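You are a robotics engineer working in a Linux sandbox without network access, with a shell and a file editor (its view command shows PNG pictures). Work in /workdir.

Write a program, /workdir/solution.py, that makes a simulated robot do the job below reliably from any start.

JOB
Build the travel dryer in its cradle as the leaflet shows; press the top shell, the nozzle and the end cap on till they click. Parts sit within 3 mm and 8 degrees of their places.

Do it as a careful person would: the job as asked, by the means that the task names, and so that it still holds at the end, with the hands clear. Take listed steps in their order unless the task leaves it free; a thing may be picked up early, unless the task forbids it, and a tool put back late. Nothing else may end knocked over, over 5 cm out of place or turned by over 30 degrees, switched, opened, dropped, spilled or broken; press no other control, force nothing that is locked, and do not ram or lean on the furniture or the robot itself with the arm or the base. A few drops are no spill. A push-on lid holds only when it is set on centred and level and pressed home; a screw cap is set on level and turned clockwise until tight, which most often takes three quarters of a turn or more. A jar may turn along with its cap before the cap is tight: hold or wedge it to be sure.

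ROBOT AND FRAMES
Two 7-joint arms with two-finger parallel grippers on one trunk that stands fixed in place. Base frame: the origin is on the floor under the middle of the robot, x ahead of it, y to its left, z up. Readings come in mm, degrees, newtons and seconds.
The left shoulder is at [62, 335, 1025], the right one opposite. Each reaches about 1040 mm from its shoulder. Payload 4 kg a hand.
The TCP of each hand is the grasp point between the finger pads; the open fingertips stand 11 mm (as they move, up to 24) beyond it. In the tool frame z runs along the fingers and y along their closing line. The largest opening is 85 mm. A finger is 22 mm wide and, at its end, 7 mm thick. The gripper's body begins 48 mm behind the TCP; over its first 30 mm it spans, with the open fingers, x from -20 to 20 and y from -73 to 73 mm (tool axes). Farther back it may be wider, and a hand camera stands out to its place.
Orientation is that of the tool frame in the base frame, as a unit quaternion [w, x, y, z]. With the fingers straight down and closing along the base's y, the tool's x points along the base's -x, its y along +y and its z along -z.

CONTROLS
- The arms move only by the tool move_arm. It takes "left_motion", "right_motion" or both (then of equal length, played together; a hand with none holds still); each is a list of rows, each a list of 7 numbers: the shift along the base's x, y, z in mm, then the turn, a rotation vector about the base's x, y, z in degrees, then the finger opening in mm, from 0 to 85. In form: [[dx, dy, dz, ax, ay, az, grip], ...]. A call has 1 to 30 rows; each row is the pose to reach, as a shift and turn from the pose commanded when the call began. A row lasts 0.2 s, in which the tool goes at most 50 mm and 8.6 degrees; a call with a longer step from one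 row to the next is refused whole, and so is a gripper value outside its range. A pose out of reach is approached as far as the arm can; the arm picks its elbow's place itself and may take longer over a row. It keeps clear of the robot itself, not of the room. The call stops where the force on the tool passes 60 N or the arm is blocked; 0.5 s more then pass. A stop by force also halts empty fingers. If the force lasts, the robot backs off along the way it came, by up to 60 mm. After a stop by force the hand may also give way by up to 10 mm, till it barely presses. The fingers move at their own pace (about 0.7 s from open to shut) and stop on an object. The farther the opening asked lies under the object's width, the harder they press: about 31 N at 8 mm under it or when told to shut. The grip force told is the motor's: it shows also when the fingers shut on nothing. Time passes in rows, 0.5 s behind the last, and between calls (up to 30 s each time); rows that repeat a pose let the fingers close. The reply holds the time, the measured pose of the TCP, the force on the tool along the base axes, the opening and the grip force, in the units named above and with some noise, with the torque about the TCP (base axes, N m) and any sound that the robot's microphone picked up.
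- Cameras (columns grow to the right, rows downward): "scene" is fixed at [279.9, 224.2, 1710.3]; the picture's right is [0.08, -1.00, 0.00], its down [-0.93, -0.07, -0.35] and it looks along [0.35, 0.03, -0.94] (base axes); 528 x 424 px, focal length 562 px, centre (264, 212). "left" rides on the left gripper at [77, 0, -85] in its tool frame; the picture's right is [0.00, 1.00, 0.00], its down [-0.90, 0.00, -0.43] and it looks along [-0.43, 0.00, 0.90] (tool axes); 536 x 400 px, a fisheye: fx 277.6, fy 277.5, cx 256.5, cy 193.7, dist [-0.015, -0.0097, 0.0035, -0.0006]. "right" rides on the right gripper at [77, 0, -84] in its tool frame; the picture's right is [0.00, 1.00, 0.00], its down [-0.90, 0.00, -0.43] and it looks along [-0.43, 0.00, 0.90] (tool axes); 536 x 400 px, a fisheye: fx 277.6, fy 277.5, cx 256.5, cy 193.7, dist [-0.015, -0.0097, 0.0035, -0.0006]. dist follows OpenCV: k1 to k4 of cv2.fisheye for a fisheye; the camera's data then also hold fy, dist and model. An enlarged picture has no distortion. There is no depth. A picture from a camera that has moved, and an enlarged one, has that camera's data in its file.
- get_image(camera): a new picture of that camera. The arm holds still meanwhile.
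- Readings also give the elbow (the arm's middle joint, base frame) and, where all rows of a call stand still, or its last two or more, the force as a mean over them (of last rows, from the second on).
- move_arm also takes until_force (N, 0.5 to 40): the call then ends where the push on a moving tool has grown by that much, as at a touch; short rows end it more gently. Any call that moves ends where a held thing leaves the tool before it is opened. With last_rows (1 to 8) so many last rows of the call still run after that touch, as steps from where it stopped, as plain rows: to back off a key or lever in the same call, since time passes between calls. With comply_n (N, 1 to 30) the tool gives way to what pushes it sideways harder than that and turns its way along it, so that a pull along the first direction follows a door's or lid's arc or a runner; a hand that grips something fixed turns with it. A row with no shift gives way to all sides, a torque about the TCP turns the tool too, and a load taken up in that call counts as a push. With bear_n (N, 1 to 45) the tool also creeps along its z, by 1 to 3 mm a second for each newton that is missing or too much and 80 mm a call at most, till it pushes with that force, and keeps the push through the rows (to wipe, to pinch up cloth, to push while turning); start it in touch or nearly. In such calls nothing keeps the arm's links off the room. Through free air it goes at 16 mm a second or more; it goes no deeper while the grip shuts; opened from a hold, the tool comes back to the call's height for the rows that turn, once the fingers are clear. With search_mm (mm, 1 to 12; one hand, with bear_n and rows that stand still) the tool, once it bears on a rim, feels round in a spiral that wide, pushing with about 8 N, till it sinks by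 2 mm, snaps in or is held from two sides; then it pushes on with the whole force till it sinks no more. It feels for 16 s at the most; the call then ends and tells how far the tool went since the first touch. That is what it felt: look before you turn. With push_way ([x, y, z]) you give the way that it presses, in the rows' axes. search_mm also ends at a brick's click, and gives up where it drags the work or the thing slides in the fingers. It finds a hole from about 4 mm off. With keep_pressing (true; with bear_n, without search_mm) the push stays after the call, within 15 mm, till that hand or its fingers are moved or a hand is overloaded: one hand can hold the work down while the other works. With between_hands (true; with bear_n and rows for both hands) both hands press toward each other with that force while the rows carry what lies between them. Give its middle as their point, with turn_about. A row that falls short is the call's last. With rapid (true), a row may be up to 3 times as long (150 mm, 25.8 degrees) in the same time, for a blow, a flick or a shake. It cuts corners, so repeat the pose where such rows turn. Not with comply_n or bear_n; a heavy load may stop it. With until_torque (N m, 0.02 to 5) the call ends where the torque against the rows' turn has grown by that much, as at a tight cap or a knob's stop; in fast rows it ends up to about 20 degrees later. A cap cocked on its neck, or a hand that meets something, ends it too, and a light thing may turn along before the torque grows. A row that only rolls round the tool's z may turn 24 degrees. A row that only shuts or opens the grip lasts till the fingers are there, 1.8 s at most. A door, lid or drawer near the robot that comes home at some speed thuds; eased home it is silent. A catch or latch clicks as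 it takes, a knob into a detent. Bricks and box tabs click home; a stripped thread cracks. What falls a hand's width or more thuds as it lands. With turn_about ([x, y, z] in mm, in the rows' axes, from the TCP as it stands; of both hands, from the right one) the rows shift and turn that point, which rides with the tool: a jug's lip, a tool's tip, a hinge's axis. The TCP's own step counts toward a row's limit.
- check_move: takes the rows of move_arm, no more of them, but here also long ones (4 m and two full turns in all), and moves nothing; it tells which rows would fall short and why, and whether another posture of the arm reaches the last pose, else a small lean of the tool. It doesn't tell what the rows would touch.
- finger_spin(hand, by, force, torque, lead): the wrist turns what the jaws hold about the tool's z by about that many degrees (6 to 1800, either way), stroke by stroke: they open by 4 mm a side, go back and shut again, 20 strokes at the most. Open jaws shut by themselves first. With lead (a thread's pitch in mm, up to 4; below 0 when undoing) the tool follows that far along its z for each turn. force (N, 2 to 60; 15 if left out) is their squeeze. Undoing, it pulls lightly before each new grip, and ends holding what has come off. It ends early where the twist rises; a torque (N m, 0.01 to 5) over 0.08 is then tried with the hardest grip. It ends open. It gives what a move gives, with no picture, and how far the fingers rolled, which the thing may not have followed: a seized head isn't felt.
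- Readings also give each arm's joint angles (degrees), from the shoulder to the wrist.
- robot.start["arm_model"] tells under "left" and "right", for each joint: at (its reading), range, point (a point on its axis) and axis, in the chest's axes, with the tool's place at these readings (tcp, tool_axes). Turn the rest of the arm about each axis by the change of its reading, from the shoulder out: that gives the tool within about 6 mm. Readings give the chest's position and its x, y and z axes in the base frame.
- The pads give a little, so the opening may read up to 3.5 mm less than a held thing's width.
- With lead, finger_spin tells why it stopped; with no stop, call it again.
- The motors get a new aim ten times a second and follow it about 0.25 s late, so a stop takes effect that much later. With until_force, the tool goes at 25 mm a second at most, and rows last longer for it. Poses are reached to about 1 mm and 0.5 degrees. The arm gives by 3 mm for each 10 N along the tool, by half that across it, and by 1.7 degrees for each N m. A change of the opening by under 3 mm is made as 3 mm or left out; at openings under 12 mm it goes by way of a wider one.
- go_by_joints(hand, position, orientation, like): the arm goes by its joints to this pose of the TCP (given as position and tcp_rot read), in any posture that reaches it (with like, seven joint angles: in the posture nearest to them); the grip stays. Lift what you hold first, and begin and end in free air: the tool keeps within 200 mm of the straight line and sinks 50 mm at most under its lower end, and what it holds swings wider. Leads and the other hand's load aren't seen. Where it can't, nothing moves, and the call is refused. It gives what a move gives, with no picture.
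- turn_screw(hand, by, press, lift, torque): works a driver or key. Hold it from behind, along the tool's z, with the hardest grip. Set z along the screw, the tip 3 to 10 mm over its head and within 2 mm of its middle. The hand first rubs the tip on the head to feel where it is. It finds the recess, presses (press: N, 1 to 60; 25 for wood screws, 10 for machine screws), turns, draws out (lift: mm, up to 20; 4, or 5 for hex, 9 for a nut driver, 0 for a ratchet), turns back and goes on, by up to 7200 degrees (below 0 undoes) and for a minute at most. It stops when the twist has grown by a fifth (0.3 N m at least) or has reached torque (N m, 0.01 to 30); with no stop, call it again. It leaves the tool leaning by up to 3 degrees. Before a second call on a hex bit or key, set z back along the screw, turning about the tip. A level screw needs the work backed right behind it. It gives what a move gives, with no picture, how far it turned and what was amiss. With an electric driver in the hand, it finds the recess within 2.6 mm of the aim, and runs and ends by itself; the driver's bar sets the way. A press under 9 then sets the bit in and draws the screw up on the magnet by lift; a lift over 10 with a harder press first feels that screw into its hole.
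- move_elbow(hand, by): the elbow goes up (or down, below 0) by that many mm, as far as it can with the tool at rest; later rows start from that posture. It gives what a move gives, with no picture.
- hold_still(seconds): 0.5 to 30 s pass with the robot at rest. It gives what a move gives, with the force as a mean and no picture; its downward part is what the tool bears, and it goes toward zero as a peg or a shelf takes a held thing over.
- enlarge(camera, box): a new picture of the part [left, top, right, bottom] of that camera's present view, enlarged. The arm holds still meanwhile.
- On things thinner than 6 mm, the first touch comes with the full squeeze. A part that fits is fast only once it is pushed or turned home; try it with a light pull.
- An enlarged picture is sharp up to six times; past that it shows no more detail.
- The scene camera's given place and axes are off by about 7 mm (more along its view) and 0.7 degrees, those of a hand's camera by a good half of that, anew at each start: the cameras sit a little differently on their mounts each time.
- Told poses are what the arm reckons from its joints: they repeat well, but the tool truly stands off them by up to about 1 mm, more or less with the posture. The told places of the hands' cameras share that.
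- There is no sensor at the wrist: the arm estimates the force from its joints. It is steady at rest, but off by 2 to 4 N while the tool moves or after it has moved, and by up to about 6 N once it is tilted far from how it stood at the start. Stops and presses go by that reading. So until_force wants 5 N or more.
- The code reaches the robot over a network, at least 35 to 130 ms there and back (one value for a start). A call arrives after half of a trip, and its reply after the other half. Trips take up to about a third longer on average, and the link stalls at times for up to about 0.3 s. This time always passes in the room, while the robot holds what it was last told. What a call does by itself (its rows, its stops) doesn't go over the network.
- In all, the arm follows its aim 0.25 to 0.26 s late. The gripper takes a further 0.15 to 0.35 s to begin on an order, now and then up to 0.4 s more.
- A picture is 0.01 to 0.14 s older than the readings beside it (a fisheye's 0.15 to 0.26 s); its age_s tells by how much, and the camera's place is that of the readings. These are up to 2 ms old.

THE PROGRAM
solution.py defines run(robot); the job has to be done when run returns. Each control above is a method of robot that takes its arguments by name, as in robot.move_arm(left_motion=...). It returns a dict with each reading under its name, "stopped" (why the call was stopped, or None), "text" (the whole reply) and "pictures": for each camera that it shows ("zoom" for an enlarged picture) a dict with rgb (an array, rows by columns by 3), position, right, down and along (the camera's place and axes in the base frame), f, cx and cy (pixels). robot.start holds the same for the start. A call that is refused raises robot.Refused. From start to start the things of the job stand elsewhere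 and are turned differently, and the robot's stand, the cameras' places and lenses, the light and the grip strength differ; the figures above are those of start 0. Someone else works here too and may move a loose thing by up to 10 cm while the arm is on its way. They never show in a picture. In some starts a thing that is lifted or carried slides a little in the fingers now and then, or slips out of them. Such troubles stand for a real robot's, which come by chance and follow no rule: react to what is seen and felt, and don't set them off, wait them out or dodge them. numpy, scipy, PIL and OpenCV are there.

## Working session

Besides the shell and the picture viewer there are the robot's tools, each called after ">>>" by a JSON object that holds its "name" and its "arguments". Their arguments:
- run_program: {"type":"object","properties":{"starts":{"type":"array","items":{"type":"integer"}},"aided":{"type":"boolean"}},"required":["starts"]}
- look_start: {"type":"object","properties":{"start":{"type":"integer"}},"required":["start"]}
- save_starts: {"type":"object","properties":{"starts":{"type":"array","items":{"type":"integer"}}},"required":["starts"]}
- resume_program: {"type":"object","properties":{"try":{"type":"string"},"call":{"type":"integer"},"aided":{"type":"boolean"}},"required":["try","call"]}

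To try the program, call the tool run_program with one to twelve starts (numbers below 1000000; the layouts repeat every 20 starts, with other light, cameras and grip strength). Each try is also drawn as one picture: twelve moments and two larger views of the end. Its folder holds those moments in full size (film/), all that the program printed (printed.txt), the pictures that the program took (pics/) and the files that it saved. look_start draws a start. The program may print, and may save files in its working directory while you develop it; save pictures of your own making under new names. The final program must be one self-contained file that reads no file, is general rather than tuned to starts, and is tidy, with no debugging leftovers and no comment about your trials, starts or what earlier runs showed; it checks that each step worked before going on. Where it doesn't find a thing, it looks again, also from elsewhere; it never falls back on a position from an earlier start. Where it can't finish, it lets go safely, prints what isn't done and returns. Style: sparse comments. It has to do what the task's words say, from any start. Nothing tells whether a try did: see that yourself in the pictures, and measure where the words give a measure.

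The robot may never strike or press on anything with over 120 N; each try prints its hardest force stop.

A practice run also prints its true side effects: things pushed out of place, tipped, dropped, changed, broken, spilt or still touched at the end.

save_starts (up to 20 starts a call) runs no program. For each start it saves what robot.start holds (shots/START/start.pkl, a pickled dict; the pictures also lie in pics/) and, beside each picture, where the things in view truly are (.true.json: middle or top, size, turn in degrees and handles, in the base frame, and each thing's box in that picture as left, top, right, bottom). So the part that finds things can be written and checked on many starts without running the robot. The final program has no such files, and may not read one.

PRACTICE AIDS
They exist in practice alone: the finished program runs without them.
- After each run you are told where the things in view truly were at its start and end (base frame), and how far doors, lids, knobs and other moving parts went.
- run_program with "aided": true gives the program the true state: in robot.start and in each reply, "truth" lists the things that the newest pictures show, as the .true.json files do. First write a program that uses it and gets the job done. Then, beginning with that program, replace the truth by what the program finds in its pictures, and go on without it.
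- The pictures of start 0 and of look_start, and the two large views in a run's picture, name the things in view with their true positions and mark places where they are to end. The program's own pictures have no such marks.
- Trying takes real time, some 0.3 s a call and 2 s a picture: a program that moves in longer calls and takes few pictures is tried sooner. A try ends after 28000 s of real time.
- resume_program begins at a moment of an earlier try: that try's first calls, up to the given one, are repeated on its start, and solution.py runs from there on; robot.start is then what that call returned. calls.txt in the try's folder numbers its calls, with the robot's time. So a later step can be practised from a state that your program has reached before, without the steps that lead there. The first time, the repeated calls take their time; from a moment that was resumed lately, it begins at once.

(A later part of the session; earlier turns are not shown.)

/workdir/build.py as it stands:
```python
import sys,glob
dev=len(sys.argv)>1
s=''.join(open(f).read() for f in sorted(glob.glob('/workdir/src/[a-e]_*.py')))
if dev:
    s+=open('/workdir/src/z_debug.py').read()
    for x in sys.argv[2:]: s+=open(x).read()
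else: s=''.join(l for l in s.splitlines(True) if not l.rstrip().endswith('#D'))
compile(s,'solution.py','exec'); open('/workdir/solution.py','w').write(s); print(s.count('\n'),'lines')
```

>>> {"name": "run_program", "arguments": {"starts": [103,258,201,232], "aided": true}}

```text
start 103: the program ran to its end; ended at 18 s after 4 calls; force stops 0; side effects: none; picture: runs/061_start103/film.png
truly, at the start (base frame, mm): heater middle [766.0, 425.0, 760.0], turned 152.0 degrees; fan motor middle [830.0, 521.0, 760.0], turned -130.0 degrees; mouth grille middle [682.0, 420.0, 761.0], turned 0.0 degrees; intake screen middle [682.0, 500.0, 764.0], turned 0.0 degrees; cold shot button middle [623.0, 182.0, 750.0], turned -84.0 degrees; switch block middle [568.0, 178.0, 750.0], turned 60.0 degrees; capacitor middle [593.0, 11.0, 750.0], turned -13.0 degrees; cord inlet middle [562.0, 288.0, 750.0], turned 100.0 degrees; top shell middle [730.0, 98.0, 763.0], turned -90.0 degrees; slim nozzle middle [596.0, 410.0, 766.0], turned 90.0 degrees; end cap middle [595.0, 511.0, 769.0], turned 180.0 degrees; new fan middle [668.0, -53.0, 752.0], turned -90.0 degrees; filter cap middle [728.0, -188.0, 884.0], turned -25.0 degrees; bottom shell middle [690.0, 293.0, 771.0], turned -90.0 degrees; blow-dryer body middle [749.0, -142.0, 813.0], turned -25.0 degrees
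truly, at the end (base frame, mm): heater middle [766.0, 425.0, 760.0], turned 152.0 degrees; fan motor middle [830.0, 521.0, 760.0], turned -130.0 degrees; mouth grille middle [682.0, 420.0, 761.0], turned 0.0 degrees; intake screen middle [682.0, 500.0, 764.0], turned 0.0 degrees; cold shot button middle [623.0, 182.0, 750.0], turned -84.0 degrees; switch block middle [568.0, 178.0, 750.0], turned 60.0 degrees; capacitor middle [593.0, 11.0, 750.0], turned -13.0 degrees; cord inlet middle [562.0, 288.0, 750.0], turned 100.0 degrees; top shell middle [730.0, 98.0, 763.0], turned -90.0 degrees; slim nozzle middle [596.0, 410.0, 766.0], turned 90.0 degrees; end cap middle [595.0, 511.0, 769.0], turned 180.0 degrees; new fan middle [668.0, -53.0, 752.0], turned -90.0 degrees; filter cap middle [728.0, -188.0, 884.0], turned -25.0 degrees; blow-dryer body middle [749.0, -142.0, 813.0], turned -25.0 degrees; bottom shell middle [690.0, 293.0, 771.0], turned -90.0 degrees; travel dryer leaflet middle [939.0, 255.0, 873.0], turned -91.0 degrees
[416.6, 349.4, 1075.9] [0.0, 0.0, 1.0, 0.0] [118.3, -43.3, 71.5, 95.5, 41.1, 98.4, 134.2]
[417.0, 349.0, 1076.0, -180.0, 0.0, -0.0, 0.0] [118.3, -43.3, 71.5, 95.5, 41.1, 98.4, 134.2] [204.1, 576.0, 1334.9] 0.0 None
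[417.0, 349.0, 1076.0, -180.0, 0.0, -0.0, 0.0] [118.4, -43.3, 71.5, 95.5, 41.1, 98.4, 134.2] [204.1, 575.1, 1334.9] 6.3 None
[520.0, 340.0, 1060.0, -0.0, 0.0, -0.0, 0.0] [-3.4, 20.9, -3.2, 78.0, 1.4, 81.1, 0.3] [209.1, 344.1, 1417.9] 13.8 None
[680.0, 300.0, 961.0, 0.0, -0.0, -0.0, 0.0] [1.7, 47.2, -2.3, 50.3, 1.6, 82.4, -3.5] [369.0, 326.0, 1311.1] 15.7 None
[674.0, 59.0, 960.0, 0.0, -1.0, -4.0, 0.0] [23.3, 53.0, -1.6, 38.8, 1.4, 84.4, -24.5] [371.0, 201.9, 1278.1] 17.8 None

start 258: the program ran to its end; ended at 19 s after 4 calls; force stops 0; side effects: none; picture: runs/061_start258/film.png
truly, at the start (base frame, mm): heater middle [789.0, 465.0, 760.0], turned -162.0 degrees; fan motor middle [760.0, 575.0, 760.0], turned -89.0 degrees; mouth grille middle [682.0, 470.0, 761.0], turned 0.0 degrees; intake screen middle [682.0, 550.0, 764.0], turned 0.0 degrees; cold shot button middle [806.0, 388.0, 750.0], turned -115.0 degrees; switch block middle [599.0, 14.0, 750.0], turned -150.0 degrees; capacitor middle [559.0, 308.0, 750.0], turned 88.0 degrees; cord inlet middle [567.0, 233.0, 750.0], turned -95.0 degrees; top shell middle [723.0, 139.0, 763.0], turned -87.0 degrees; slim nozzle middle [596.0, 460.0, 766.0], turned 90.0 degrees; end cap middle [595.0, 561.0, 769.0], turned 180.0 degrees; filter cap middle [728.0, -138.0, 884.0], turned -25.0 degrees
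truly, at the end (base frame, mm): heater middle [789.0, 465.0, 760.0], turned -162.0 degrees; fan motor middle [760.0, 575.0, 760.0], turned -89.0 degrees; mouth grille middle [682.0, 470.0, 761.0], turned 0.0 degrees; intake screen middle [682.0, 550.0, 764.0], turned 0.0 degrees; cold shot button middle [806.0, 388.0, 750.0], turned -115.0 degrees; switch block middle [599.0, 14.0, 750.0], turned -150.0 degrees; capacitor middle [559.0, 308.0, 750.0], turned 88.0 degrees; cord inlet middle [567.0, 233.0, 750.0], turned -95.0 degrees; top shell middle [723.0, 139.0, 763.0], turned -87.0 degrees; slim nozzle middle [596.0, 460.0, 766.0], turned 90.0 degrees; end cap middle [595.0, 561.0, 769.0], turned 180.0 degrees; filter cap middle [728.0, -138.0, 884.0], turned -25.0 degrees; new fan middle [668.0, -3.0, 752.0], turned -90.0 degrees; blow-dryer body middle [750.0, -92.0, 813.0], turned -25.0 degrees; bottom shell middle [690.0, 343.0, 771.0], turned -90.0 degrees; dryer repair leaflet middle [935.0, -138.0, 873.0], turned -90.0 degrees
[300.1, 452.0, 1060.4] [-0.001, 0.0, 1.0, -0.001] [-37.2, -4.7, -8.9, 108.2, -0.8, 76.5, -151.5]
[300.0, 452.0, 1060.0, 180.0, -0.0, 0.0, 0.0] [-37.2, -4.7, -8.9, 108.2, -0.8, 76.5, -151.5] [28.9, 313.0, 1443.9] 0.0 None
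[300.0, 452.0, 1060.0, 180.0, -0.0, 0.0, 0.0] [-37.2, -4.7, -8.9, 108.2, -0.8, 76.5, -151.5] [28.9, 313.0, 1443.9] 6.2 None
[520.0, 340.0, 1060.0, 0.0, -0.0, -0.0, 0.0] [-5.3, 21.0, -5.7, 77.9, 2.0, 81.1, -0.5] [209.1, 348.8, 1418.0] 14.6 None
[680.0, 300.0, 959.0, -0.0, 0.0, -0.0, 0.0] [1.0, 47.5, -4.3, 50.1, 3.3, 82.4, -4.2] [370.0, 330.0, 1310.0] 16.5 None
[674.0, 59.0, 959.0, 0.0, -2.0, -4.0, 0.0] [22.7, 52.9, -3.5, 39.1, 2.9, 84.0, -24.8] [371.8, 205.1, 1279.0] 18.6 None

start 201: the program ran to its end; ended at 18 s after 4 calls; force stops 0; side effects: none; picture: runs/061_start201/film.png
truly, at the start (base frame, mm): heater middle [756.0, 403.0, 760.0], turned -159.0 degrees; fan motor middle [790.0, 475.0, 760.0], turned -79.0 degrees; mouth grille middle [682.0, 370.0, 761.0], turned 0.0 degrees; intake screen middle [682.0, 450.0, 764.0], turned 0.0 degrees; cold shot button middle [615.0, -80.0, 750.0], turned -176.0 degrees; switch block middle [559.0, 145.0, 750.0], turned 84.0 degrees; capacitor middle [620.0, -14.0, 750.0], turned -62.0 degrees; cord inlet middle [583.0, 61.0, 750.0], turned 150.0 degrees; top shell middle [730.0, 48.0, 763.0], turned -90.0 degrees; slim nozzle middle [596.0, 360.0, 766.0], turned 90.0 degrees; end cap middle [595.0, 461.0, 769.0], turned 180.0 degrees; bottom shell middle [690.0, 243.0, 771.0], turned -90.0 degrees
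truly, at the end (base frame, mm): heater middle [756.0, 403.0, 760.0], turned -159.0 degrees; fan motor middle [790.0, 475.0, 760.0], turned -79.0 degrees; mouth grille middle [682.0, 370.0, 761.0], turned 0.0 degrees; intake screen middle [682.0, 450.0, 764.0], turned 0.0 degrees; cold shot button middle [615.0, -80.0, 750.0], turned -176.0 degrees; switch block middle [559.0, 145.0, 750.0], turned 84.0 degrees; capacitor middle [620.0, -14.0, 750.0], turned -62.0 degrees; cord inlet middle [583.0, 61.0, 750.0], turned 150.0 degrees; top shell middle [730.0, 48.0, 763.0], turned -90.0 degrees; slim nozzle middle [596.0, 360.0, 766.0], turned 90.0 degrees; end cap middle [595.0, 461.0, 769.0], turned 180.0 degrees; new fan middle [668.0, -103.0, 752.0], turned -90.0 degrees; bottom shell middle [690.0, 243.0, 771.0], turned -90.0 degrees; filter cap middle [728.0, -238.0, 884.0], turned -25.0 degrees; blow-dryer body middle [749.0, -192.0, 813.0], turned -25.0 degrees; travel dryer leaflet middle [940.0, 261.0, 873.0], turned -91.0 degrees
[439.4, 320.4, 1079.1] [0.001, -0.003, 1.0, -0.001] [-51.5, 28.9, -83.2, 88.5, 28.7, 87.9, 147.9]
[439.0, 320.0, 1079.0, -180.0, -0.0, -0.0, 0.0] [-51.5, 28.9, -83.2, 88.5, 28.7, 87.9, 147.9] [175.1, 492.0, 1395.9] 0.0 None
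[439.0, 320.0, 1079.0, -180.0, -0.0, -0.0, 0.0] [-51.5, 28.9, -83.2, 88.4, 28.7, 87.9, 147.9] [175.1, 492.0, 1395.9] 6.2 None
[520.0, 340.0, 1060.0, -0.0, -0.0, 0.0, 0.0] [-5.5, 21.2, -5.9, 77.7, 2.0, 81.3, -0.2] [210.0, 349.9, 1417.0] 14.4 None
[680.0, 300.0, 960.0, 0.0, -0.0, -0.0, 0.0] [0.9, 47.3, -4.4, 50.4, 3.2, 82.3, -4.7] [369.0, 329.9, 1311.1] 16.3 None
[674.0, 59.0, 959.0, -0.0, -1.0, -3.0, 0.0] [22.8, 53.4, -3.5, 38.2, 3.1, 84.8, -24.9] [373.1, 203.9, 1276.1] 18.4 None

start 232: the program ran to its end; ended at 15 s after 4 calls; force stops 0; side effects: none; picture: runs/061_start232/film.png
truly, at the start (base frame, mm): heater middle [796.0, 409.0, 760.0], turned -176.0 degrees; fan motor middle [760.0, 506.0, 760.0], turned -97.0 degrees; mouth grille middle [682.0, 420.0, 761.0], turned 0.0 degrees; intake screen middle [682.0, 500.0, 764.0], turned 0.0 degrees; cold shot button middle [554.0, 236.0, 750.0], turned 66.0 degrees; switch block middle [578.0, 84.0, 750.0], turned 167.0 degrees; capacitor middle [684.0, -3.0, 750.0], turned -129.0 degrees; cord inlet middle [739.0, -22.0, 750.0], turned -161.0 degrees; top shell middle [730.0, 98.0, 763.0], turned -90.0 degrees; slim nozzle middle [596.0, 410.0, 766.0], turned 90.0 degrees; end cap middle [595.0, 511.0, 769.0], turned 180.0 degrees; square lotion bottle middle [708.0, -483.0, 779.0], turned -82.0 degrees; little funnel middle [703.0, -416.0, 762.0], turned -90.0 degrees; bottom shell middle [690.0, 293.0, 771.0], turned -90.0 degrees; kit caddy middle [738.0, -621.0, 754.0], turned -90.0 degrees; square spray bottle middle [788.0, -483.0, 779.0], turned -82.0 degrees
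truly, at the end (base frame, mm): heater middle [796.0, 409.0, 760.0], turned -176.0 degrees; fan motor middle [760.0, 506.0, 760.0], turned -97.0 degrees; mouth grille middle [682.0, 420.0, 761.0], turned 0.0 degrees; intake screen middle [682.0, 500.0, 764.0], turned 0.0 degrees; cold shot button middle [554.0, 236.0, 750.0], turned 66.0 degrees; switch block middle [578.0, 84.0, 750.0], turned 167.0 degrees; capacitor middle [684.0, -3.0, 750.0], turned -129.0 degrees; cord inlet middle [739.0, -22.0, 750.0], turned -161.0 degrees; top shell middle [730.0, 98.0, 763.0], turned -90.0 degrees; slim nozzle middle [596.0, 410.0, 766.0], turned 90.0 degrees; end cap middle [595.0, 511.0, 769.0], turned 180.0 degrees; new fan middle [668.0, -53.0, 752.0], turned -90.0 degrees; filter cap middle [728.0, -188.0, 884.0], turned -25.0 degrees; lint basket middle [728.0, -188.0, 883.0], turned -90.0 degrees; blow-dryer body middle [749.0, -142.0, 813.0], turned -25.0 degrees; bottom shell middle [690.0, 293.0, 771.0], turned -90.0 degrees
[502.9, 521.7, 981.8] [0.0, 0.0, 1.0, 0.0] [0.3, 29.3, 38.0, 85.0, -18.5, 72.1, -140.1]
[503.0, 522.0, 982.0, 180.0, 0.0, -0.0, 0.0] [0.3, 29.3, 38.0, 85.0, -18.5, 72.1, -140.1] [269.1, 335.0, 1390.0] 0.0 None
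[503.0, 522.0, 982.0, 180.0, 0.0, -0.0, 0.0] [0.3, 29.3, 38.0, 84.9, -18.5, 72.1, -140.1] [269.0, 335.9, 1390.1] 3.8 None
[520.0, 340.0, 1060.0, 0.0, 0.0, -0.0, 0.0] [-3.8, 21.0, -3.6, 77.9, 1.3, 81.1, 0.2] [210.0, 344.9, 1418.2] 11.5 None
[680.0, 300.0, 960.0, 0.0, 0.0, -0.0, 0.0] [1.6, 47.3, -2.5, 50.2, 1.8, 82.5, -3.7] [368.9, 326.0, 1309.9] 13.4 None
[674.0, 59.0, 960.0, 0.0, -2.0, -4.0, 0.0] [23.1, 52.9, -1.9, 39.1, 1.5, 84.1, -24.3] [371.0, 203.1, 1279.0] 15.4 None
```

```bash
cd /workdir && python3 build.py dev
```

```text
1783 lines
```

>>> {"name": "run_program", "arguments": {"starts": [300,301,302,303,304,305,306,307,308,309,310,311], "aided": true}}

```text
start 300: the program ran to its end; ended at 454 s after 364 calls; force stops 0; side effects: none; picture: runs/062_start300/film.png
truly, at the start (base frame, mm): heater middle [750.0, 412.0, 760.0], turned -168.0 degrees; fan motor middle [772.0, 500.0, 760.0], turned -85.0 degrees; mouth grille middle [682.0, 420.0, 761.0], turned 0.0 degrees; intake screen middle [682.0, 500.0, 764.0], turned 0.0 degrees; cold shot button middle [608.0, -8.0, 750.0], turned -133.0 degrees; switch block middle [567.0, 217.0, 750.0], turned 95.0 degrees; capacitor middle [568.0, 270.0, 750.0], turned -33.0 degrees; cord inlet middle [803.0, 296.0, 750.0], turned 40.0 degrees; top shell middle [713.0, 111.0, 763.0], turned -100.0 degrees; slim nozzle middle [596.0, 410.0, 766.0], turned 90.0 degrees; end cap middle [595.0, 511.0, 769.0], turned 180.0 degrees; bottom shell middle [690.0, 293.0, 771.0], turned -90.0 degrees; new fan middle [668.0, -53.0, 752.0], turned -90.0 degrees; filter cap middle [728.0, -188.0, 884.0], turned -25.0 degrees; lint basket middle [728.0, -188.0, 883.0], turned -90.0 degrees
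truly, at the end (base frame, mm): heater middle [743.0, 272.0, 786.0], turned -111.0 degrees; fan motor middle [743.0, 318.0, 786.0], turned -97.0 degrees; mouth grille middle [743.0, 240.0, 786.0], turned 2.0 degrees; intake screen middle [743.0, 347.0, 786.0], turned 28.0 degrees; cold shot button middle [700.0, 300.0, 785.0], turned -91.0 degrees; switch block middle [671.0, 300.0, 785.0], turned -90.0 degrees; capacitor middle [642.0, 306.0, 785.0], turned -90.0 degrees; top shell middle [690.0, 293.0, 801.0], turned -90.0 degrees; slim nozzle middle [743.0, 207.0, 785.0], turned -176.0 degrees; end cap middle [743.0, 366.0, 786.0], turned 180.0 degrees; bottom shell middle [690.0, 293.0, 771.0], turned -90.0 degrees; travel dryer leaflet middle [933.0, 301.0, 873.0], turned -90.0 degrees; new fan middle [668.0, -53.0, 752.0], turned -90.0 degrees; little funnel middle [703.0, -416.0, 762.0], turned -90.0 degrees

start 301: the program ran to its end; ended at 476 s after 338 calls; force stops 0; side effects: none; picture: runs/062_start301/film.png
truly, at the start (base frame, mm): heater middle [756.0, 403.0, 760.0], turned -159.0 degrees; fan motor middle [790.0, 475.0, 760.0], turned -79.0 degrees; mouth grille middle [682.0, 370.0, 761.0], turned 0.0 degrees; intake screen middle [682.0, 450.0, 764.0], turned 0.0 degrees; cold shot button middle [615.0, -80.0, 750.0], turned -176.0 degrees; switch block middle [559.0, 145.0, 750.0], turned 84.0 degrees; capacitor middle [620.0, -14.0, 750.0], turned -62.0 degrees; cord inlet middle [583.0, 61.0, 750.0], turned 150.0 degrees; top shell middle [730.0, 48.0, 763.0], turned -90.0 degrees; slim nozzle middle [596.0, 360.0, 766.0], turned 90.0 degrees; end cap middle [595.0, 461.0, 769.0], turned 180.0 degrees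; bottom shell middle [690.0, 243.0, 771.0], turned -90.0 degrees
truly, at the end (base frame, mm): heater middle [744.0, 222.0, 786.0], turned 98.0 degrees; fan motor middle [743.0, 268.0, 786.0], turned -169.0 degrees; mouth grille middle [743.0, 190.0, 786.0], turned 0.0 degrees; intake screen middle [743.0, 298.0, 786.0], turned 3.0 degrees; cold shot button middle [700.0, 250.0, 785.0], turned -90.0 degrees; switch block middle [671.0, 251.0, 785.0], turned -90.0 degrees; capacitor middle [641.0, 256.0, 785.0], turned -89.0 degrees; cord inlet middle [618.0, 257.0, 785.0], turned -90.0 degrees; top shell middle [690.0, 243.0, 801.0], turned -90.0 degrees; slim nozzle middle [743.0, 157.0, 786.0], turned 164.0 degrees; end cap middle [743.0, 316.0, 786.0], turned -179.0 degrees; bottom shell middle [690.0, 243.0, 771.0], turned -90.0 degrees; travel dryer leaflet middle [940.0, 261.0, 873.0], turned -91.0 degrees; filter cap middle [728.0, -238.0, 884.0], turned -25.0 degrees; new fan middle [668.0, -103.0, 752.0], turned -90.0 degrees
192s switch block: it slipped from the fingers; trying again

start 302: the program ran to its end; ended at 433 s after 320 calls; force stops 0; side effects: none; picture: runs/062_start302/film.png
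truly, at the start (base frame, mm): heater middle [757.0, 365.0, 760.0], turned 176.0 degrees; fan motor middle [825.0, 482.0, 760.0], turned -107.0 degrees; mouth grille middle [682.0, 370.0, 761.0], turned 0.0 degrees; intake screen middle [682.0, 450.0, 764.0], turned 0.0 degrees; cold shot button middle [579.0, -29.0, 750.0], turned -77.0 degrees; switch block middle [570.0, 87.0, 750.0], turned 125.0 degrees; capacitor middle [554.0, 234.0, 750.0], turned 53.0 degrees; cord inlet middle [818.0, 235.0, 750.0], turned -66.0 degrees; top shell middle [731.0, 69.0, 763.0], turned -86.0 degrees; slim nozzle middle [596.0, 360.0, 766.0], turned 90.0 degrees; end cap middle [595.0, 461.0, 769.0], turned 180.0 degrees; bottom shell middle [690.0, 243.0, 771.0], turned -90.0 degrees; new fan middle [668.0, -103.0, 752.0], turned -90.0 degrees
truly, at the end (base frame, mm): heater middle [743.0, 221.0, 786.0], turned -109.0 degrees; fan motor middle [743.0, 268.0, 786.0], turned -102.0 degrees; mouth grille middle [743.0, 190.0, 786.0], turned 0.0 degrees; intake screen middle [743.0, 297.0, 786.0], turned -1.0 degrees; cold shot button middle [700.0, 250.0, 785.0], turned -90.0 degrees; switch block middle [671.0, 250.0, 785.0], turned -89.0 degrees; capacitor middle [641.0, 256.0, 785.0], turned 90.0 degrees; cord inlet middle [618.0, 256.0, 785.0], turned -90.0 degrees; top shell middle [690.0, 242.0, 801.0], turned -90.0 degrees; slim nozzle middle [743.0, 157.0, 786.0], turned 12.0 degrees; end cap middle [743.0, 316.0, 786.0], turned 178.0 degrees; bottom shell middle [690.0, 242.0, 771.0], turned -90.0 degrees; travel dryer leaflet middle [943.0, 224.0, 873.0], turned -90.0 degrees; filter cap middle [728.0, -238.0, 884.0], turned -25.0 degrees; new fan middle [668.0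, -103.0, 752.0], turned -90.0 degrees

start 303: the program ran to its end; ended at 474 s after 332 calls; force stops 0; side effects: none; picture: runs/062_start303/film.png
truly, at the start (base frame, mm): heater middle [766.0, 425.0, 760.0], turned 152.0 degrees; fan motor middle [830.0, 521.0, 760.0], turned -130.0 degrees; mouth grille middle [682.0, 420.0, 761.0], turned 0.0 degrees; intake screen middle [682.0, 500.0, 764.0], turned 0.0 degrees; cold shot button middle [623.0, 182.0, 750.0], turned -84.0 degrees; switch block middle [568.0, 178.0, 750.0], turned 60.0 degrees; capacitor middle [593.0, 11.0, 750.0], turned -13.0 degrees; cord inlet middle [562.0, 288.0, 750.0], turned 100.0 degrees; top shell middle [730.0, 98.0, 763.0], turned -90.0 degrees; slim nozzle middle [596.0, 410.0, 766.0], turned 90.0 degrees; end cap middle [595.0, 511.0, 769.0], turned 180.0 degrees; bottom shell middle [690.0, 293.0, 771.0], turned -90.0 degrees; new fan middle [668.0, -53.0, 752.0], turned -90.0 degrees; filter cap middle [728.0, -188.0, 884.0], turned -25.0 degrees
truly, at the end (base frame, mm): heater middle [743.0, 271.0, 786.0], turned -88.0 degrees; fan motor middle [744.0, 318.0, 786.0], turned -89.0 degrees; mouth grille middle [743.0, 240.0, 786.0], turned 0.0 degrees; intake screen middle [743.0, 347.0, 786.0], turned -10.0 degrees; cold shot button middle [701.0, 299.0, 785.0], turned -90.0 degrees; switch block middle [672.0, 300.0, 785.0], turned -90.0 degrees; capacitor middle [642.0, 306.0, 785.0], turned -89.0 degrees; cord inlet middle [619.0, 306.0, 785.0], turned -90.0 degrees; top shell middle [690.0, 292.0, 801.0], turned -90.0 degrees; slim nozzle middle [743.0, 206.0, 785.0], turned 178.0 degrees; end cap middle [743.0, 366.0, 786.0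], turned 179.0 degrees; bottom shell middle [690.0, 292.0, 771.0], turned -90.0 degrees; travel dryer leaflet middle [939.0, 255.0, 873.0], turned -91.0 degrees; new fan middle [668.0, -53.0, 752.0], turned -90.0 degrees; little funnel middle [703.0, -416.0, 762.0], turned -90.0 degrees
274s capacitor: it is not between the fingers as it should be; trying again

start 304: the program ran to its end; ended at 495 s after 388 calls; force stops 0; side effects: none; picture: runs/062_start304/film.png
truly, at the start (base frame, mm): heater middle [781.0, 482.0, 760.0], turned 179.0 degrees; fan motor middle [836.0, 578.0, 760.0], turned -118.0 degrees; mouth grille middle [682.0, 470.0, 761.0], turned 0.0 degrees; intake screen middle [682.0, 550.0, 764.0], turned 0.0 degrees; cold shot button middle [683.0, 255.0, 750.0], turned -94.0 degrees; switch block middle [577.0, 178.0, 750.0], turned -156.0 degrees; capacitor middle [613.0, 116.0, 750.0], turned 12.0 degrees; cord inlet middle [559.0, 314.0, 750.0], turned 19.0 degrees; top shell middle [730.0, 148.0, 763.0], turned -90.0 degrees; slim nozzle middle [596.0, 460.0, 766.0], turned 90.0 degrees; end cap middle [595.0, 561.0, 769.0], turned 180.0 degrees; square lotion bottle middle [708.0, -433.0, 779.0], turned -82.0 degrees; little funnel middle [703.0, -366.0, 762.0], turned -90.0 degrees; kit caddy middle [738.0, -571.0, 754.0], turned -90.0 degrees; square spray bottle middle [788.0, -433.0, 779.0], turned -82.0 degrees; square shampoo bottle middle [788.0, -366.0, 779.0], turned -82.0 degrees
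truly, at the end (base frame, mm): heater middle [743.0, 322.0, 786.0], turned -116.0 degrees; fan motor middle [744.0, 368.0, 786.0], turned -105.0 degrees; mouth grille middle [743.0, 290.0, 786.0], turned -1.0 degrees; intake screen middle [743.0, 397.0, 786.0], turned 0.0 degrees; cold shot button middle [701.0, 350.0, 785.0], turned -91.0 degrees; switch block middle [672.0, 350.0, 785.0], turned -90.0 degrees; capacitor middle [641.0, 356.0, 785.0], turned 90.0 degrees; cord inlet middle [619.0, 356.0, 785.0], turned -90.0 degrees; top shell middle [690.0, 343.0, 801.0], turned -90.0 degrees; slim nozzle middle [743.0, 257.0, 786.0], turned 10.0 degrees; end cap middle [743.0, 416.0, 786.0], turned 179.0 degrees; bottom shell middle [690.0, 342.0, 771.0], turned -90.0 degrees; travel dryer leaflet middle [934.0, 325.0, 873.0], turned -91.0 degrees; square lotion bottle middle [708.0, -433.0, 779.0], turned -82.0 degrees; new fan middle [668.0, -3.0, 752.0], turned -90.0 degrees

start 305: the program ran to its end; ended at 1772 s after 628 calls; force stops 0; side effects: none; picture: runs/062_start305/film.png
truly, at the start (base frame, mm): heater middle [794.0, 542.0, 760.0], turned -171.0 degrees; fan motor middle [784.0, 610.0, 760.0], turned -96.0 degrees; mouth grille middle [682.0, 520.0, 761.0], turned 0.0 degrees; intake screen middle [682.0, 600.0, 764.0], turned 0.0 degrees; cold shot button middle [573.0, 418.0, 750.0], turned -72.0 degrees; switch block middle [604.0, 254.0, 750.0], turned 74.0 degrees; capacitor middle [590.0, 100.0, 750.0], turned 131.0 degrees; cord inlet middle [565.0, 197.0, 750.0], turned 96.0 degrees; top shell middle [734.0, 195.0, 763.0], turned -92.0 degrees; slim nozzle middle [596.0, 510.0, 766.0], turned 90.0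 degrees; end cap middle [595.0, 611.0, 769.0], turned 180.0 degrees; bottom shell middle [690.0, 393.0, 771.0], turned -90.0 degrees; filter cap middle [728.0, -88.0, 884.0], turned -25.0 degrees; lint basket middle [728.0, -88.0, 883.0], turned -90.0 degrees; new fan middle [668.0, 47.0, 752.0], turned -90.0 degrees; blow-dryer body middle [750.0, -42.0, 813.0], turned -25.0 degrees
truly, at the end (base frame, mm): heater middle [749.0, 284.0, 776.0], turned 57.0 degrees; fan motor middle [744.0, 329.0, 789.0], turned 57.0 degrees; mouth grille middle [753.0, 254.0, 768.0], turned 57.0 degrees; intake screen middle [741.0, 357.0, 797.0], turned 45.0 degrees; cold shot button middle [704.0, 310.0, 774.0], turned -84.0 degrees; switch block middle [675.0, 309.0, 768.0], turned -84.0 degrees; capacitor middle [646.0, 313.0, 764.0], turned 96.0 degrees; cord inlet middle [623.0, 312.0, 759.0], turned -84.0 degrees; top shell middle [692.0, 296.0, 786.0], turned -82.0 degrees; slim nozzle middle [596.0, 510.0, 766.0], turned 90.0 degrees; end cap middle [595.0, 611.0, 769.0], turned 180.0 degrees; bottom shell middle [698.0, 307.0, 757.0], turned -84.0 degrees; travel dryer leaflet middle [935.0, 395.0, 873.0], turned -90.0 degrees; new fan middle [668.0, 47.0, 752.0], turned -90.0 degrees; blow-dryer body middle [750.0, -42.0, 813.0], turned -25.0 degrees; lint basket middle [728.0, -88.0, 883.0], turned -90.0 degrees
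279s cord inlet: it is not between the fingers as it should be; trying again
447s top shell: it slipped from the fingers; trying again
488s top shell: it is not between the fingers as it should be; trying again
528s top shell: it is not between the fingers as it should be; trying again
607s top shell: the hand has no way to take it; trying again
750s top shell: the hand has no way to take it; trying again
1021s top shell: the fingers met something on their way down; trying again
1512s top shell: the hand has no way to take it; trying again
1713s top shell: it is not between the fingers as it should be; trying again
1731s top shell: it is not between the fingers as it should be; trying again
1751s top shell: it is not between the fingers as it should be; trying again
1769s top shell: it is not between the fingers as it should be; trying again
1769s Giving up: the top shell will not go into its place. Not done: top shell, nozzle, end cap

start 306: the program ran to its end; ended at 477 s after 341 calls; force stops 0; side effects: none; picture: runs/062_start306/film.png
truly, at the start (base frame, mm): heater middle [776.0, 420.0, 760.0], turned -174.0 degrees; fan motor middle [789.0, 495.0, 760.0], turned -135.0 degrees; mouth grille middle [682.0, 420.0, 761.0], turned 0.0 degrees; intake screen middle [682.0, 500.0, 764.0], turned 0.0 degrees; cold shot button middle [562.0, 160.0, 750.0], turned 40.0 degrees; switch block middle [552.0, 91.0, 750.0], turned 113.0 degrees; capacitor middle [604.0, 107.0, 750.0], turned -20.0 degrees; cord inlet middle [605.0, 37.0, 750.0], turned 83.0 degrees; top shell middle [730.0, 98.0, 763.0], turned -90.0 degrees; slim nozzle middle [596.0, 410.0, 766.0], turned 90.0 degrees; end cap middle [595.0, 511.0, 769.0], turned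 180.0 degrees; square lotion bottle middle [708.0, -483.0, 779.0], turned -82.0 degrees; little funnel middle [703.0, -416.0, 762.0], turned -90.0 degrees; kit caddy middle [738.0, -621.0, 754.0], turned -90.0 degrees; square spray bottle middle [788.0, -483.0, 779.0], turned -82.0 degrees; square shampoo bottle middle [788.0, -416.0, 779.0], turned -82.0 degrees
truly, at the end (base frame, mm): heater middle [743.0, 271.0, 786.0], turned -107.0 degrees; fan motor middle [743.0, 318.0, 786.0], turned -101.0 degrees; mouth grille middle [743.0, 240.0, 786.0], turned -175.0 degrees; intake screen middle [743.0, 347.0, 785.0], turned -12.0 degrees; cold shot button middle [700.0, 300.0, 785.0], turned -91.0 degrees; switch block middle [671.0, 300.0, 785.0], turned -90.0 degrees; capacitor middle [642.0, 306.0, 785.0], turned -90.0 degrees; cord inlet middle [618.0, 306.0, 785.0], turned -90.0 degrees; top shell middle [690.0, 292.0, 801.0], turned -90.0 degrees; slim nozzle middle [743.0, 206.0, 785.0], turned 170.0 degrees; end cap middle [743.0, 366.0, 786.0], turned 178.0 degrees; bottom shell middle [690.0, 292.0, 771.0], turned -90.0 degrees; travel dryer leaflet middle [938.0, 335.0, 873.0], turned -92.0 degrees; little funnel middle [703.0, -416.0, 762.0], turned -90.0 degrees; new fan middle [668.0, -53.0, 752.0], turned -90.0 degrees

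start 307: the program ran to its end; ended at 599 s after 445 calls; force stops 0; side effects: none; picture: runs/062_start307/film.png
truly, at the start (base frame, mm): heater middle [775.0, 369.0, 760.0], turned 169.0 degrees; fan motor middle [752.0, 445.0, 760.0], turned -117.0 degrees; mouth grille middle [682.0, 370.0, 761.0], turned 0.0 degrees; intake screen middle [682.0, 450.0, 764.0], turned 0.0 degrees; cold shot button middle [543.0, 254.0, 750.0], turned 90.0 degrees; switch block middle [567.0, 71.0, 750.0], turned -127.0 degrees; capacitor middle [577.0, 281.0, 750.0], turned 67.0 degrees; cord inlet middle [614.0, -78.0, 750.0], turned 40.0 degrees; top shell middle [703.0, 73.0, 759.0], turned -92.0 degrees; slim nozzle middle [596.0, 360.0, 766.0], turned 90.0 degrees; end cap middle [595.0, 461.0, 769.0], turned 180.0 degrees
truly, at the end (base frame, mm): heater middle [743.0, 221.0, 786.0], turned -97.0 degrees; fan motor middle [743.0, 268.0, 786.0], turned -94.0 degrees; mouth grille middle [743.0, 190.0, 786.0], turned 0.0 degrees; intake screen middle [743.0, 296.0, 786.0], turned -1.0 degrees; cold shot button middle [700.0, 250.0, 785.0], turned -90.0 degrees; switch block middle [671.0, 250.0, 785.0], turned -90.0 degrees; capacitor middle [642.0, 256.0, 785.0], turned 89.0 degrees; cord inlet middle [619.0, 257.0, 785.0], turned -90.0 degrees; top shell middle [690.0, 242.0, 801.0], turned -90.0 degrees; slim nozzle middle [743.0, 156.0, 786.0], turned 133.0 degrees; end cap middle [743.0, 316.0, 786.0], turned 178.0 degrees; bottom shell middle [690.0, 242.0, 771.0], turned -90.0 degrees; travel dryer leaflet middle [935.0, 245.0, 873.0], turned -90.0 degrees; filter cap middle [728.0, -238.0, 884.0], turned -25.0 degrees; new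 fan middle [668.0, -103.0, 752.0], turned -90.0 degrees
140s fan motor: it slipped from the fingers; trying again
196s switch block: it is not between the fingers as it should be; trying again

start 308: the program ran to its end; ended at 468 s after 380 calls; force stops 0; side effects: none; picture: runs/062_start308/film.png
truly, at the start (base frame, mm): heater middle [764.0, 365.0, 760.0], turned 162.0 degrees; fan motor middle [776.0, 487.0, 760.0], turned -103.0 degrees; mouth grille middle [682.0, 370.0, 761.0], turned 0.0 degrees; intake screen middle [682.0, 450.0, 764.0], turned 0.0 degrees; cold shot button middle [811.0, 300.0, 750.0], turned 79.0 degrees; switch block middle [687.0, 408.0, 750.0], turned 50.0 degrees; capacitor middle [540.0, 218.0, 750.0], turned -166.0 degrees; cord inlet middle [575.0, -1.0, 750.0], turned -68.0 degrees; top shell middle [706.0, 38.0, 763.0], turned -97.0 degrees; slim nozzle middle [596.0, 360.0, 766.0], turned 90.0 degrees; end cap middle [595.0, 461.0, 769.0], turned 180.0 degrees; new fan middle [668.0, -103.0, 752.0], turned -90.0 degrees; filter cap middle [728.0, -238.0, 884.0], turned -25.0 degrees; lint basket middle [728.0, -238.0, 883.0], turned -90.0 degrees; bottom shell middle [690.0, 243.0, 771.0], turned -90.0 degrees
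truly, at the end (base frame, mm): heater middle [743.0, 221.0, 786.0], turned 93.0 degrees; fan motor middle [743.0, 268.0, 786.0], turned -105.0 degrees; mouth grille middle [743.0, 190.0, 786.0], turned 176.0 degrees; intake screen middle [743.0, 298.0, 786.0], turned 1.0 degrees; cold shot button middle [700.0, 251.0, 785.0], turned -90.0 degrees; switch block middle [671.0, 251.0, 785.0], turned -89.0 degrees; capacitor middle [642.0, 256.0, 785.0], turned -90.0 degrees; cord inlet middle [618.0, 256.0, 785.0], turned -90.0 degrees; top shell middle [690.0, 243.0, 801.0], turned -90.0 degrees; slim nozzle middle [743.0, 157.0, 787.0], turned 6.0 degrees; end cap middle [743.0, 316.0, 786.0], turned -180.0 degrees; bottom shell middle [690.0, 243.0, 771.0], turned -90.0 degrees; travel dryer leaflet middle [938.0, 205.0, 873.0], turned -89.0 degrees; filter cap middle [728.0, -238.0, 884.0], turned -25.0 degrees; lint basket middle [728.0, -238.0, 883.0], turned -90.0 degrees

start 309: the program ran to its end; ended at 429 s after 318 calls; force stops 0; side effects: none; picture: runs/062_start309/film.png
truly, at the start (base frame, mm): heater middle [787.0, 416.0, 760.0], turned 163.0 degrees; fan motor middle [775.0, 529.0, 760.0], turned -91.0 degrees; mouth grille middle [682.0, 420.0, 761.0], turned 0.0 degrees; intake screen middle [682.0, 500.0, 764.0], turned 0.0 degrees; cold shot button middle [560.0, 63.0, 750.0], turned -164.0 degrees; switch block middle [566.0, 343.0, 750.0], turned 122.0 degrees; capacitor middle [743.0, -5.0, 750.0], turned -83.0 degrees; cord inlet middle [608.0, 88.0, 750.0], turned 162.0 degrees; top shell middle [730.0, 98.0, 763.0], turned -90.0 degrees; slim nozzle middle [596.0, 410.0, 766.0], turned 90.0 degrees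; end cap middle [595.0, 511.0, 769.0], turned 180.0 degrees; bottom shell middle [690.0, 293.0, 771.0], turned -90.0 degrees; filter cap middle [728.0, -188.0, 884.0], turned -25.0 degrees
truly, at the end (base frame, mm): heater middle [743.0, 271.0, 786.0], turned -97.0 degrees; fan motor middle [744.0, 318.0, 786.0], turned -96.0 degrees; mouth grille middle [743.0, 239.0, 786.0], turned 0.0 degrees; intake screen middle [743.0, 347.0, 786.0], turned 6.0 degrees; cold shot button middle [700.0, 300.0, 785.0], turned -92.0 degrees; switch block middle [671.0, 300.0, 785.0], turned -90.0 degrees; capacitor middle [642.0, 306.0, 785.0], turned -90.0 degrees; cord inlet middle [619.0, 306.0, 785.0], turned -90.0 degrees; top shell middle [690.0, 292.0, 801.0], turned -90.0 degrees; slim nozzle middle [743.0, 207.0, 785.0], turned -179.0 degrees; end cap middle [743.0, 366.0, 786.0], turned 179.0 degrees; bottom shell middle [690.0, 292.0, 771.0], turned -90.0 degrees; travel dryer leaflet middle [933.0, 294.0, 873.0], turned -91.0 degrees; little funnel middle [703.0, -416.0, 762.0], turned -90.0 degrees; new fan middle [668.0, -53.0, 752.0], turned -90.0 degrees

start 310: the program ran to its end; ended at 461 s after 329 calls; force stops 0; side effects: none; picture: runs/062_start310/film.png
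truly, at the start (base frame, mm): heater middle [784.0, 428.0, 760.0], turned 177.0 degrees; fan motor middle [770.0, 512.0, 760.0], turned -116.0 degrees; mouth grille middle [682.0, 420.0, 761.0], turned 0.0 degrees; intake screen middle [682.0, 500.0, 764.0], turned 0.0 degrees; cold shot button middle [698.0, 464.0, 750.0], turned -133.0 degrees; switch block middle [554.0, 259.0, 750.0], turned 174.0 degrees; capacitor middle [596.0, 185.0, 750.0], turned 82.0 degrees; cord inlet middle [584.0, -27.0, 750.0], turned 93.0 degrees; top shell middle [723.0, 79.0, 763.0], turned -86.0 degrees; slim nozzle middle [596.0, 410.0, 766.0], turned 90.0 degrees; end cap middle [595.0, 511.0, 769.0], turned 180.0 degrees; new fan middle [668.0, -53.0, 752.0], turned -90.0 degrees; bottom shell middle [690.0, 293.0, 771.0], turned -90.0 degrees; filter cap middle [728.0, -188.0, 884.0], turned -25.0 degrees
truly, at the end (base frame, mm): heater middle [744.0, 271.0, 786.0], turned -116.0 degrees; fan motor middle [743.0, 318.0, 786.0], turned -100.0 degrees; mouth grille middle [743.0, 240.0, 786.0], turned -18.0 degrees; intake screen middle [743.0, 347.0, 786.0], turned -1.0 degrees; cold shot button middle [700.0, 300.0, 785.0], turned -90.0 degrees; switch block middle [671.0, 300.0, 785.0], turned -90.0 degrees; capacitor middle [641.0, 306.0, 785.0], turned 90.0 degrees; cord inlet middle [618.0, 306.0, 785.0], turned -90.0 degrees; top shell middle [690.0, 292.0, 801.0], turned -90.0 degrees; slim nozzle middle [744.0, 206.0, 786.0], turned -6.0 degrees; end cap middle [743.0, 366.0, 786.0], turned 179.0 degrees; bottom shell middle [690.0, 292.0, 771.0], turned -90.0 degrees; travel dryer leaflet middle [941.0, 284.0, 873.0], turned -91.0 degrees; new fan middle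 [668.0, -53.0, 752.0], turned -90.0 degrees; little funnel middle [703.0, -416.0, 762.0], turned -90.0 degrees

start 311: the program ran to its end; ended at 503 s after 415 calls; force stops 0; side effects: none; picture: runs/062_start311/film.png
truly, at the start (base frame, mm): heater middle [791.0, 440.0, 760.0], turned 154.0 degrees; fan motor middle [754.0, 515.0, 760.0], turned -95.0 degrees; mouth grille middle [682.0, 420.0, 761.0], turned 0.0 degrees; intake screen middle [682.0, 500.0, 764.0], turned 0.0 degrees; cold shot button middle [608.0, 114.0, 750.0], turned 62.0 degrees; switch block middle [589.0, 179.0, 750.0], turned -169.0 degrees; capacitor middle [572.0, 332.0, 750.0], turned -86.0 degrees; cord inlet middle [577.0, 58.0, 750.0], turned 46.0 degrees; top shell middle [733.0, 107.0, 761.0], turned -4.0 degrees; slim nozzle middle [596.0, 410.0, 766.0], turned 90.0 degrees; end cap middle [595.0, 511.0, 769.0], turned 180.0 degrees; square lotion bottle middle [708.0, -483.0, 779.0], turned -82.0 degrees; little funnel middle [703.0, -416.0, 762.0], turned -90.0 degrees; square spray bottle middle [788.0, -483.0, 779.0], turned -82.0 degrees; filter cap middle [728.0, -188.0, 884.0], turned -25.0 degrees; lint basket middle [728.0, -188.0, 883.0], turned -90.0 degrees
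truly, at the end (base frame, mm): heater middle [743.0, 272.0, 786.0], turned -91.0 degrees; fan motor middle [743.0, 318.0, 786.0], turned -90.0 degrees; mouth grille middle [743.0, 240.0, 786.0], turned -1.0 degrees; intake screen middle [743.0, 346.0, 786.0], turned 2.0 degrees; cold shot button middle [700.0, 300.0, 785.0], turned -90.0 degrees; switch block middle [672.0, 300.0, 785.0], turned -90.0 degrees; capacitor middle [642.0, 306.0, 785.0], turned -90.0 degrees; cord inlet middle [619.0, 306.0, 785.0], turned -90.0 degrees; top shell middle [690.0, 292.0, 801.0], turned -90.0 degrees; slim nozzle middle [743.0, 206.0, 786.0], turned 17.0 degrees; end cap middle [743.0, 366.0, 786.0], turned 178.0 degrees; bottom shell middle [690.0, 292.0, 771.0], turned -90.0 degrees; travel dryer leaflet middle [943.0, 302.0, 873.0], turned -89.0 degrees; new fan middle [668.0, -53.0, 752.0], turned -90.0 degrees; little funnel middle [703.0, -416.0, 762.0], turned -90.0 degrees
```

```bash
cd /workdir && awk '$1+0>=330 && $1+0<=800' runs/062_start305/log.txt | cut -c1-260
```

```text
335s c215 p41 cord inlet glance [0.80 0.58 0.53] T[553.8 272.9 750.5][0.00 -0.00 -173.5]
335s c216 p41 cord inlet take [553.8 272.9 776.6 -173.5 -0.00 -0.00 0.00] put [618.2 406.1 810.5 -0.09 0.00 -0.00 0.00] 24 True
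344s c221 p42 cord inlet glance [0.87 0.53 0.49] T[552.1 272.4 750.5][0.00 -0.00 -173.9]
344s c222 p42 cord inlet take [552.1 272.4 776.6 -173.9 0.00 -0.00 0.00] put [618.2 406.1 810.5 -0.09 0.00 -0.00 0.00] 24 True
352s c227 p42 cord inlet grip 24.1 [-0.09 -0.28 0.24]
352s c228 p43 cord inlet in hand 0.89 [-0.55 -0.46 0.00]
360s c232 p44 cord inlet slid 0.05 0.78
360s c232 p44 refit 0.90 T[743.3 392.1 785.3][-0.00 -0.00 -0.17]
364s c236 p44 short [11.5 [0 0]] [0.35 0.01 11.0] [4.1 0.60 -2.6]
369s c241 p44 short [0.90 [-1 0]] [-0.35 0.01 0.40] [4.2 1.4 0.40]
371s c244 p45 refit 0.90 T[743.6 392.3 785.3][-0.00 0.00 -0.19]
371s c244 p45 cord inlet sits 0.69 [1.2 -0.32 0.03] [-0.28 1.8 0.19] TRUE [619, 406, 785] -90 0
371s c245 p45 capacitor take [591.7 98.1 776.7 40.7 -0.00 -0.00 0.00] put [642.5 406.4 810.6 -0.16 0.00 -0.00 0.00] 22 True
376s c249 p46 capacitor glance [0.88 0.43 0.39] T[591.1 99.6 750.5][-0.00 0.00 41.4]
376s c250 p46 capacitor take [591.1 99.6 776.7 41.4 -0.00 0.00 0.00] put [642.5 406.4 810.6 -0.16 0.00 -0.00 0.00] 22 True
381s c253 p46 capacitor grip 22.0 [-0.26 -0.62 -0.65]
381s c254 p47 capacitor in hand 0.91 [0.12 0.26 0.00]
387s c258 p48 capacitor slid 0.01 0.79
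387s c258 p48 refit 0.95 T[743.3 392.3 785.3][0.00 -0.00 -0.17]
390s c261 p48 short [0.70 [0 0]] [-0.66 -0.44 0.20] [1.7 3.2 1.9]
393s c264 p49 refit 0.92 T[744.1 392.4 785.3][0.00 -0.00 -0.24]
393s c264 p49 capacitor sits 0.82 [-1.00 -0.83 0.17] [-1.5 0.78 0.24] TRUE [641, 406, 785] 90 0
396s c267 p50 refit 0.96 T[744.0 392.4 785.3][0.00 0.00 -0.19]
396s c267 p50 intake screen sits 0.83 [-0.14 0.39 0.04] [1.4 0.13 -0.23] TRUE [743, 447, 786] 0 90
396s c267 p50 mouth grille sits 0.70 [-0.24 -0.52 -0.02] [-1.7 0.02 0.51] TRUE [743, 340, 786] 0 90
396s c267 p50 heater sits 0.91 [-0.50 0.35 0.17] [-0.29 1.1 0.30] TRUE [743, 372, 786] 85 90
396s c267 p50 fan motor sits 0.74 [0.52 -0.05 0.01] [0.60 -1.1 -0.94] TRUE [743, 419, 786] -70 90
396s c267 p50 switch block sits 0.75 [0.66 -0.29 0.11] [-2.3 0.42 0.42] TRUE [672, 401, 785] -90 0
396s c267 p50 cold shot button sits 0.95 [0.51 0.37 -0.01] [0.34 0.06 -0.76] TRUE [701, 401, 785] -90 0
396s c267 p50 cord inlet sits 0.53 [1.8 -0.49 -0.10] [0.75 1.1 -0.79] TRUE [619, 406, 785] -90 0
396s c267 p50 capacitor sits 0.94 [-0.76 -0.63 0.06] [-0.18 0.51 0.45] TRUE [641, 406, 785] 90 0
396s c268 p50 top shell take [736.4 206.0 772.7 -2.1 0.06 -0.38 0.00] put [691.9 406.6 811.4 -0.20 0.00 -0.00 0.00] 36 True
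400s c271 p51 top shell glance [0.78 0.43] T[787.0 192.6 746.1][-0.16 -0.67 -2.2]
400s c272 p51 top shell take [735.3 208.7 771.6 -2.2 -0.18 -0.66 0.00] put [691.9 406.6 811.4 -0.20 0.00 -0.00 0.00] 36 True
408s c275 p51 top shell grip 36.0 [0.43 0.27 0.35]
408s c276 p52 top shell in hand 0.72 [0.19 -0.23 -1.4]
411s c279 p53 top shell slid -1.7 0.81
416s c283 p53 short [1.6 [0 0]] [0.25 -0.06 1.1] [1.3 0.40 1.6]
419s c286 p54 top shell sits 0.78 [0.09 -0.07 1.7] [-0.05 -0.68 0.14] TRUE [690, 392, 802] -90 0
427s c290 p54 pinch 46.4
435s c296 p54 pinch 51.1
445s c302 p54 pinch 51.8
447s c304 p54   ! stopped in row 2 (left hand): the held thing left the tool; the commanded pose is now the measured one  [618.9 406.4 844.7 -0.23] 43.9 
447s c304 p54 PRINT top shell: it slipped from the fingers; trying again
449s c307 p54 top shell take [685.5 406.6 809.1 -0.20 -0.05 -15.0 0.00] put [660.7 247.0 769.8 0.00 0.00 -15.0 0.00] 36 False
451s c309 p55 top shell glance [0.00] T[748.7 390.4 747.9][0.13 -0.80 -0.34]
458s c313 p57 top shell examine [718.2 402.1 800.5] [0.83 0.72 0.72 0.72] T[743.6 392.1 785.7][0.66 -1.3 -0.67] TRUE [690, 393, 802] -90 0
458s c314 p57 top shell take [686.1 406.5 807.5 -0.85 0.24 -31.3 0.00] put [661.9 247.0 768.9 0.00 0.00 -30.0 0.00] 36 False
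486s c319 p57 top shell grip 38.9 [0.16 0.58 -1.6]
488s c320 p57 PRINT top shell: it is not between the fingers as it should be; trying again
490s c323 p57 top shell take [686.1 406.5 807.5 -0.85 0.24 -31.3 0.00] put [661.9 247.0 768.9 0.00 0.00 -30.0 0.00] 36 False
491s c325 p58 top shell glance [0.00] T[759.0 391.4 748.6][0.21 -1.1 0.92]
499s c329 p60 top shell examine [717.7 401.8 800.5] [0.58 0.50 0.50 0.42] T[743.8 392.8 785.7][0.32 -0.80 1.1] TRUE [690, 392, 802] -89 0
499s c330 p60 top shell take [691.2 405.7 805.2 1.1 0.33 -0.79 0.00] put [668.4 233.2 766.1 30.0 0.00 -0.00 0.00] 36 False
527s c336 p60 top shell grip 39.6 [-0.55 0.22 0.05]
528s c337 p60 PRINT top shell: it is not between the fingers as it should be; trying again
530s c340 p60 top shell take [691.2 405.7 805.2 1.1 0.33 -0.79 0.00] put [668.4 233.2 766.1 30.0 0.00 -0.00 0.00] 36 False
532s c342 p61 top shell glance [0.00] T[738.4 390.5 747.5][0.02 -0.63 0.95]
539s c346 p63 top shell examine [717.7 401.8 800.6] [0.45 0.40 0.33 0.33] T[743.7 392.4 785.5][0.66 -1.2 0.68] TRUE [690, 392, 802] -89 0
556s c348 p64 top shell leads [] [] TRUE [690, 392, 802] -89 0
562s c354 p67 top shell changes [[0.22 [741.1 476.6 754.0]] [0.20 [742.3 328.5 780.0]] [0.17 [743.0 454.4 786.0]] [0.14 [749.8 332.7 778.0]]]
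570s c358 p69 top shell examine [741.1 476.6 754.0] [0.43 0.33 0.32 0.25] T[743.2 394.2 783.7][-0.52 -9.1 1.2] TRUE [690, 392, 802] -89 0
607s c363 p71 top shell examine [742.3 328.5 780.0] [0.42 0.37 0.34 0.34] T[742.6 395.0 780.1][3.1 -0.32 0.24] TRUE [690, 392, 802] -89 0
607s c363 p71 PRINT top shell: the hand has no way to take it; trying again
645s c369 p73 top shell examine [715.2 403.3 794.5] [0.42 0.39 0.37 0.37] T[743.6 392.8 785.9][0.30 -0.77 0.77] TRUE [690, 392, 802] -89 0
661s c371 p74 top shell leads [] [] TRUE [690, 392, 802] -89 0
668s c377 p77 top shell changes [[0.22 [740.7 476.8 754.0]] [0.21 [742.1 328.4 780.0]] [0.16 [747.3 454.5 790.0]] [0.14 [749.1 332.3 778.0]]]
676s c381 p79 top shell examine [740.7 476.8 754.0] [0.36 0.29 0.29 0.23] T[743.1 394.3 783.5][-0.65 -9.4 1.3] TRUE [690, 392, 802] -89 0
714s c386 p81 top shell examine [742.1 328.4 780.0] [0.34 0.31 0.31 0.28] T[759.8 383.0 772.2][-11.7 -0.05 -12.3] TRUE [690, 392, 802] -89 0
750s c390 p83 top shell examine [747.3 454.5 790.0] [0.54 0.38 0.38 0.34] T[742.1 388.4 773.1][-7.6 -13.2 2.2] TRUE [690, 392, 802] -89 0
750s c390 p83 PRINT top shell: the hand has no way to take it; trying again
792s c396 p85 top shell examine [713.4 398.5 780.7] [0.42 0.37 0.37 0.35] T[743.6 393.0 786.1][0.22 -0.52 0.94] TRUE [690, 392, 802] -89 0
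```

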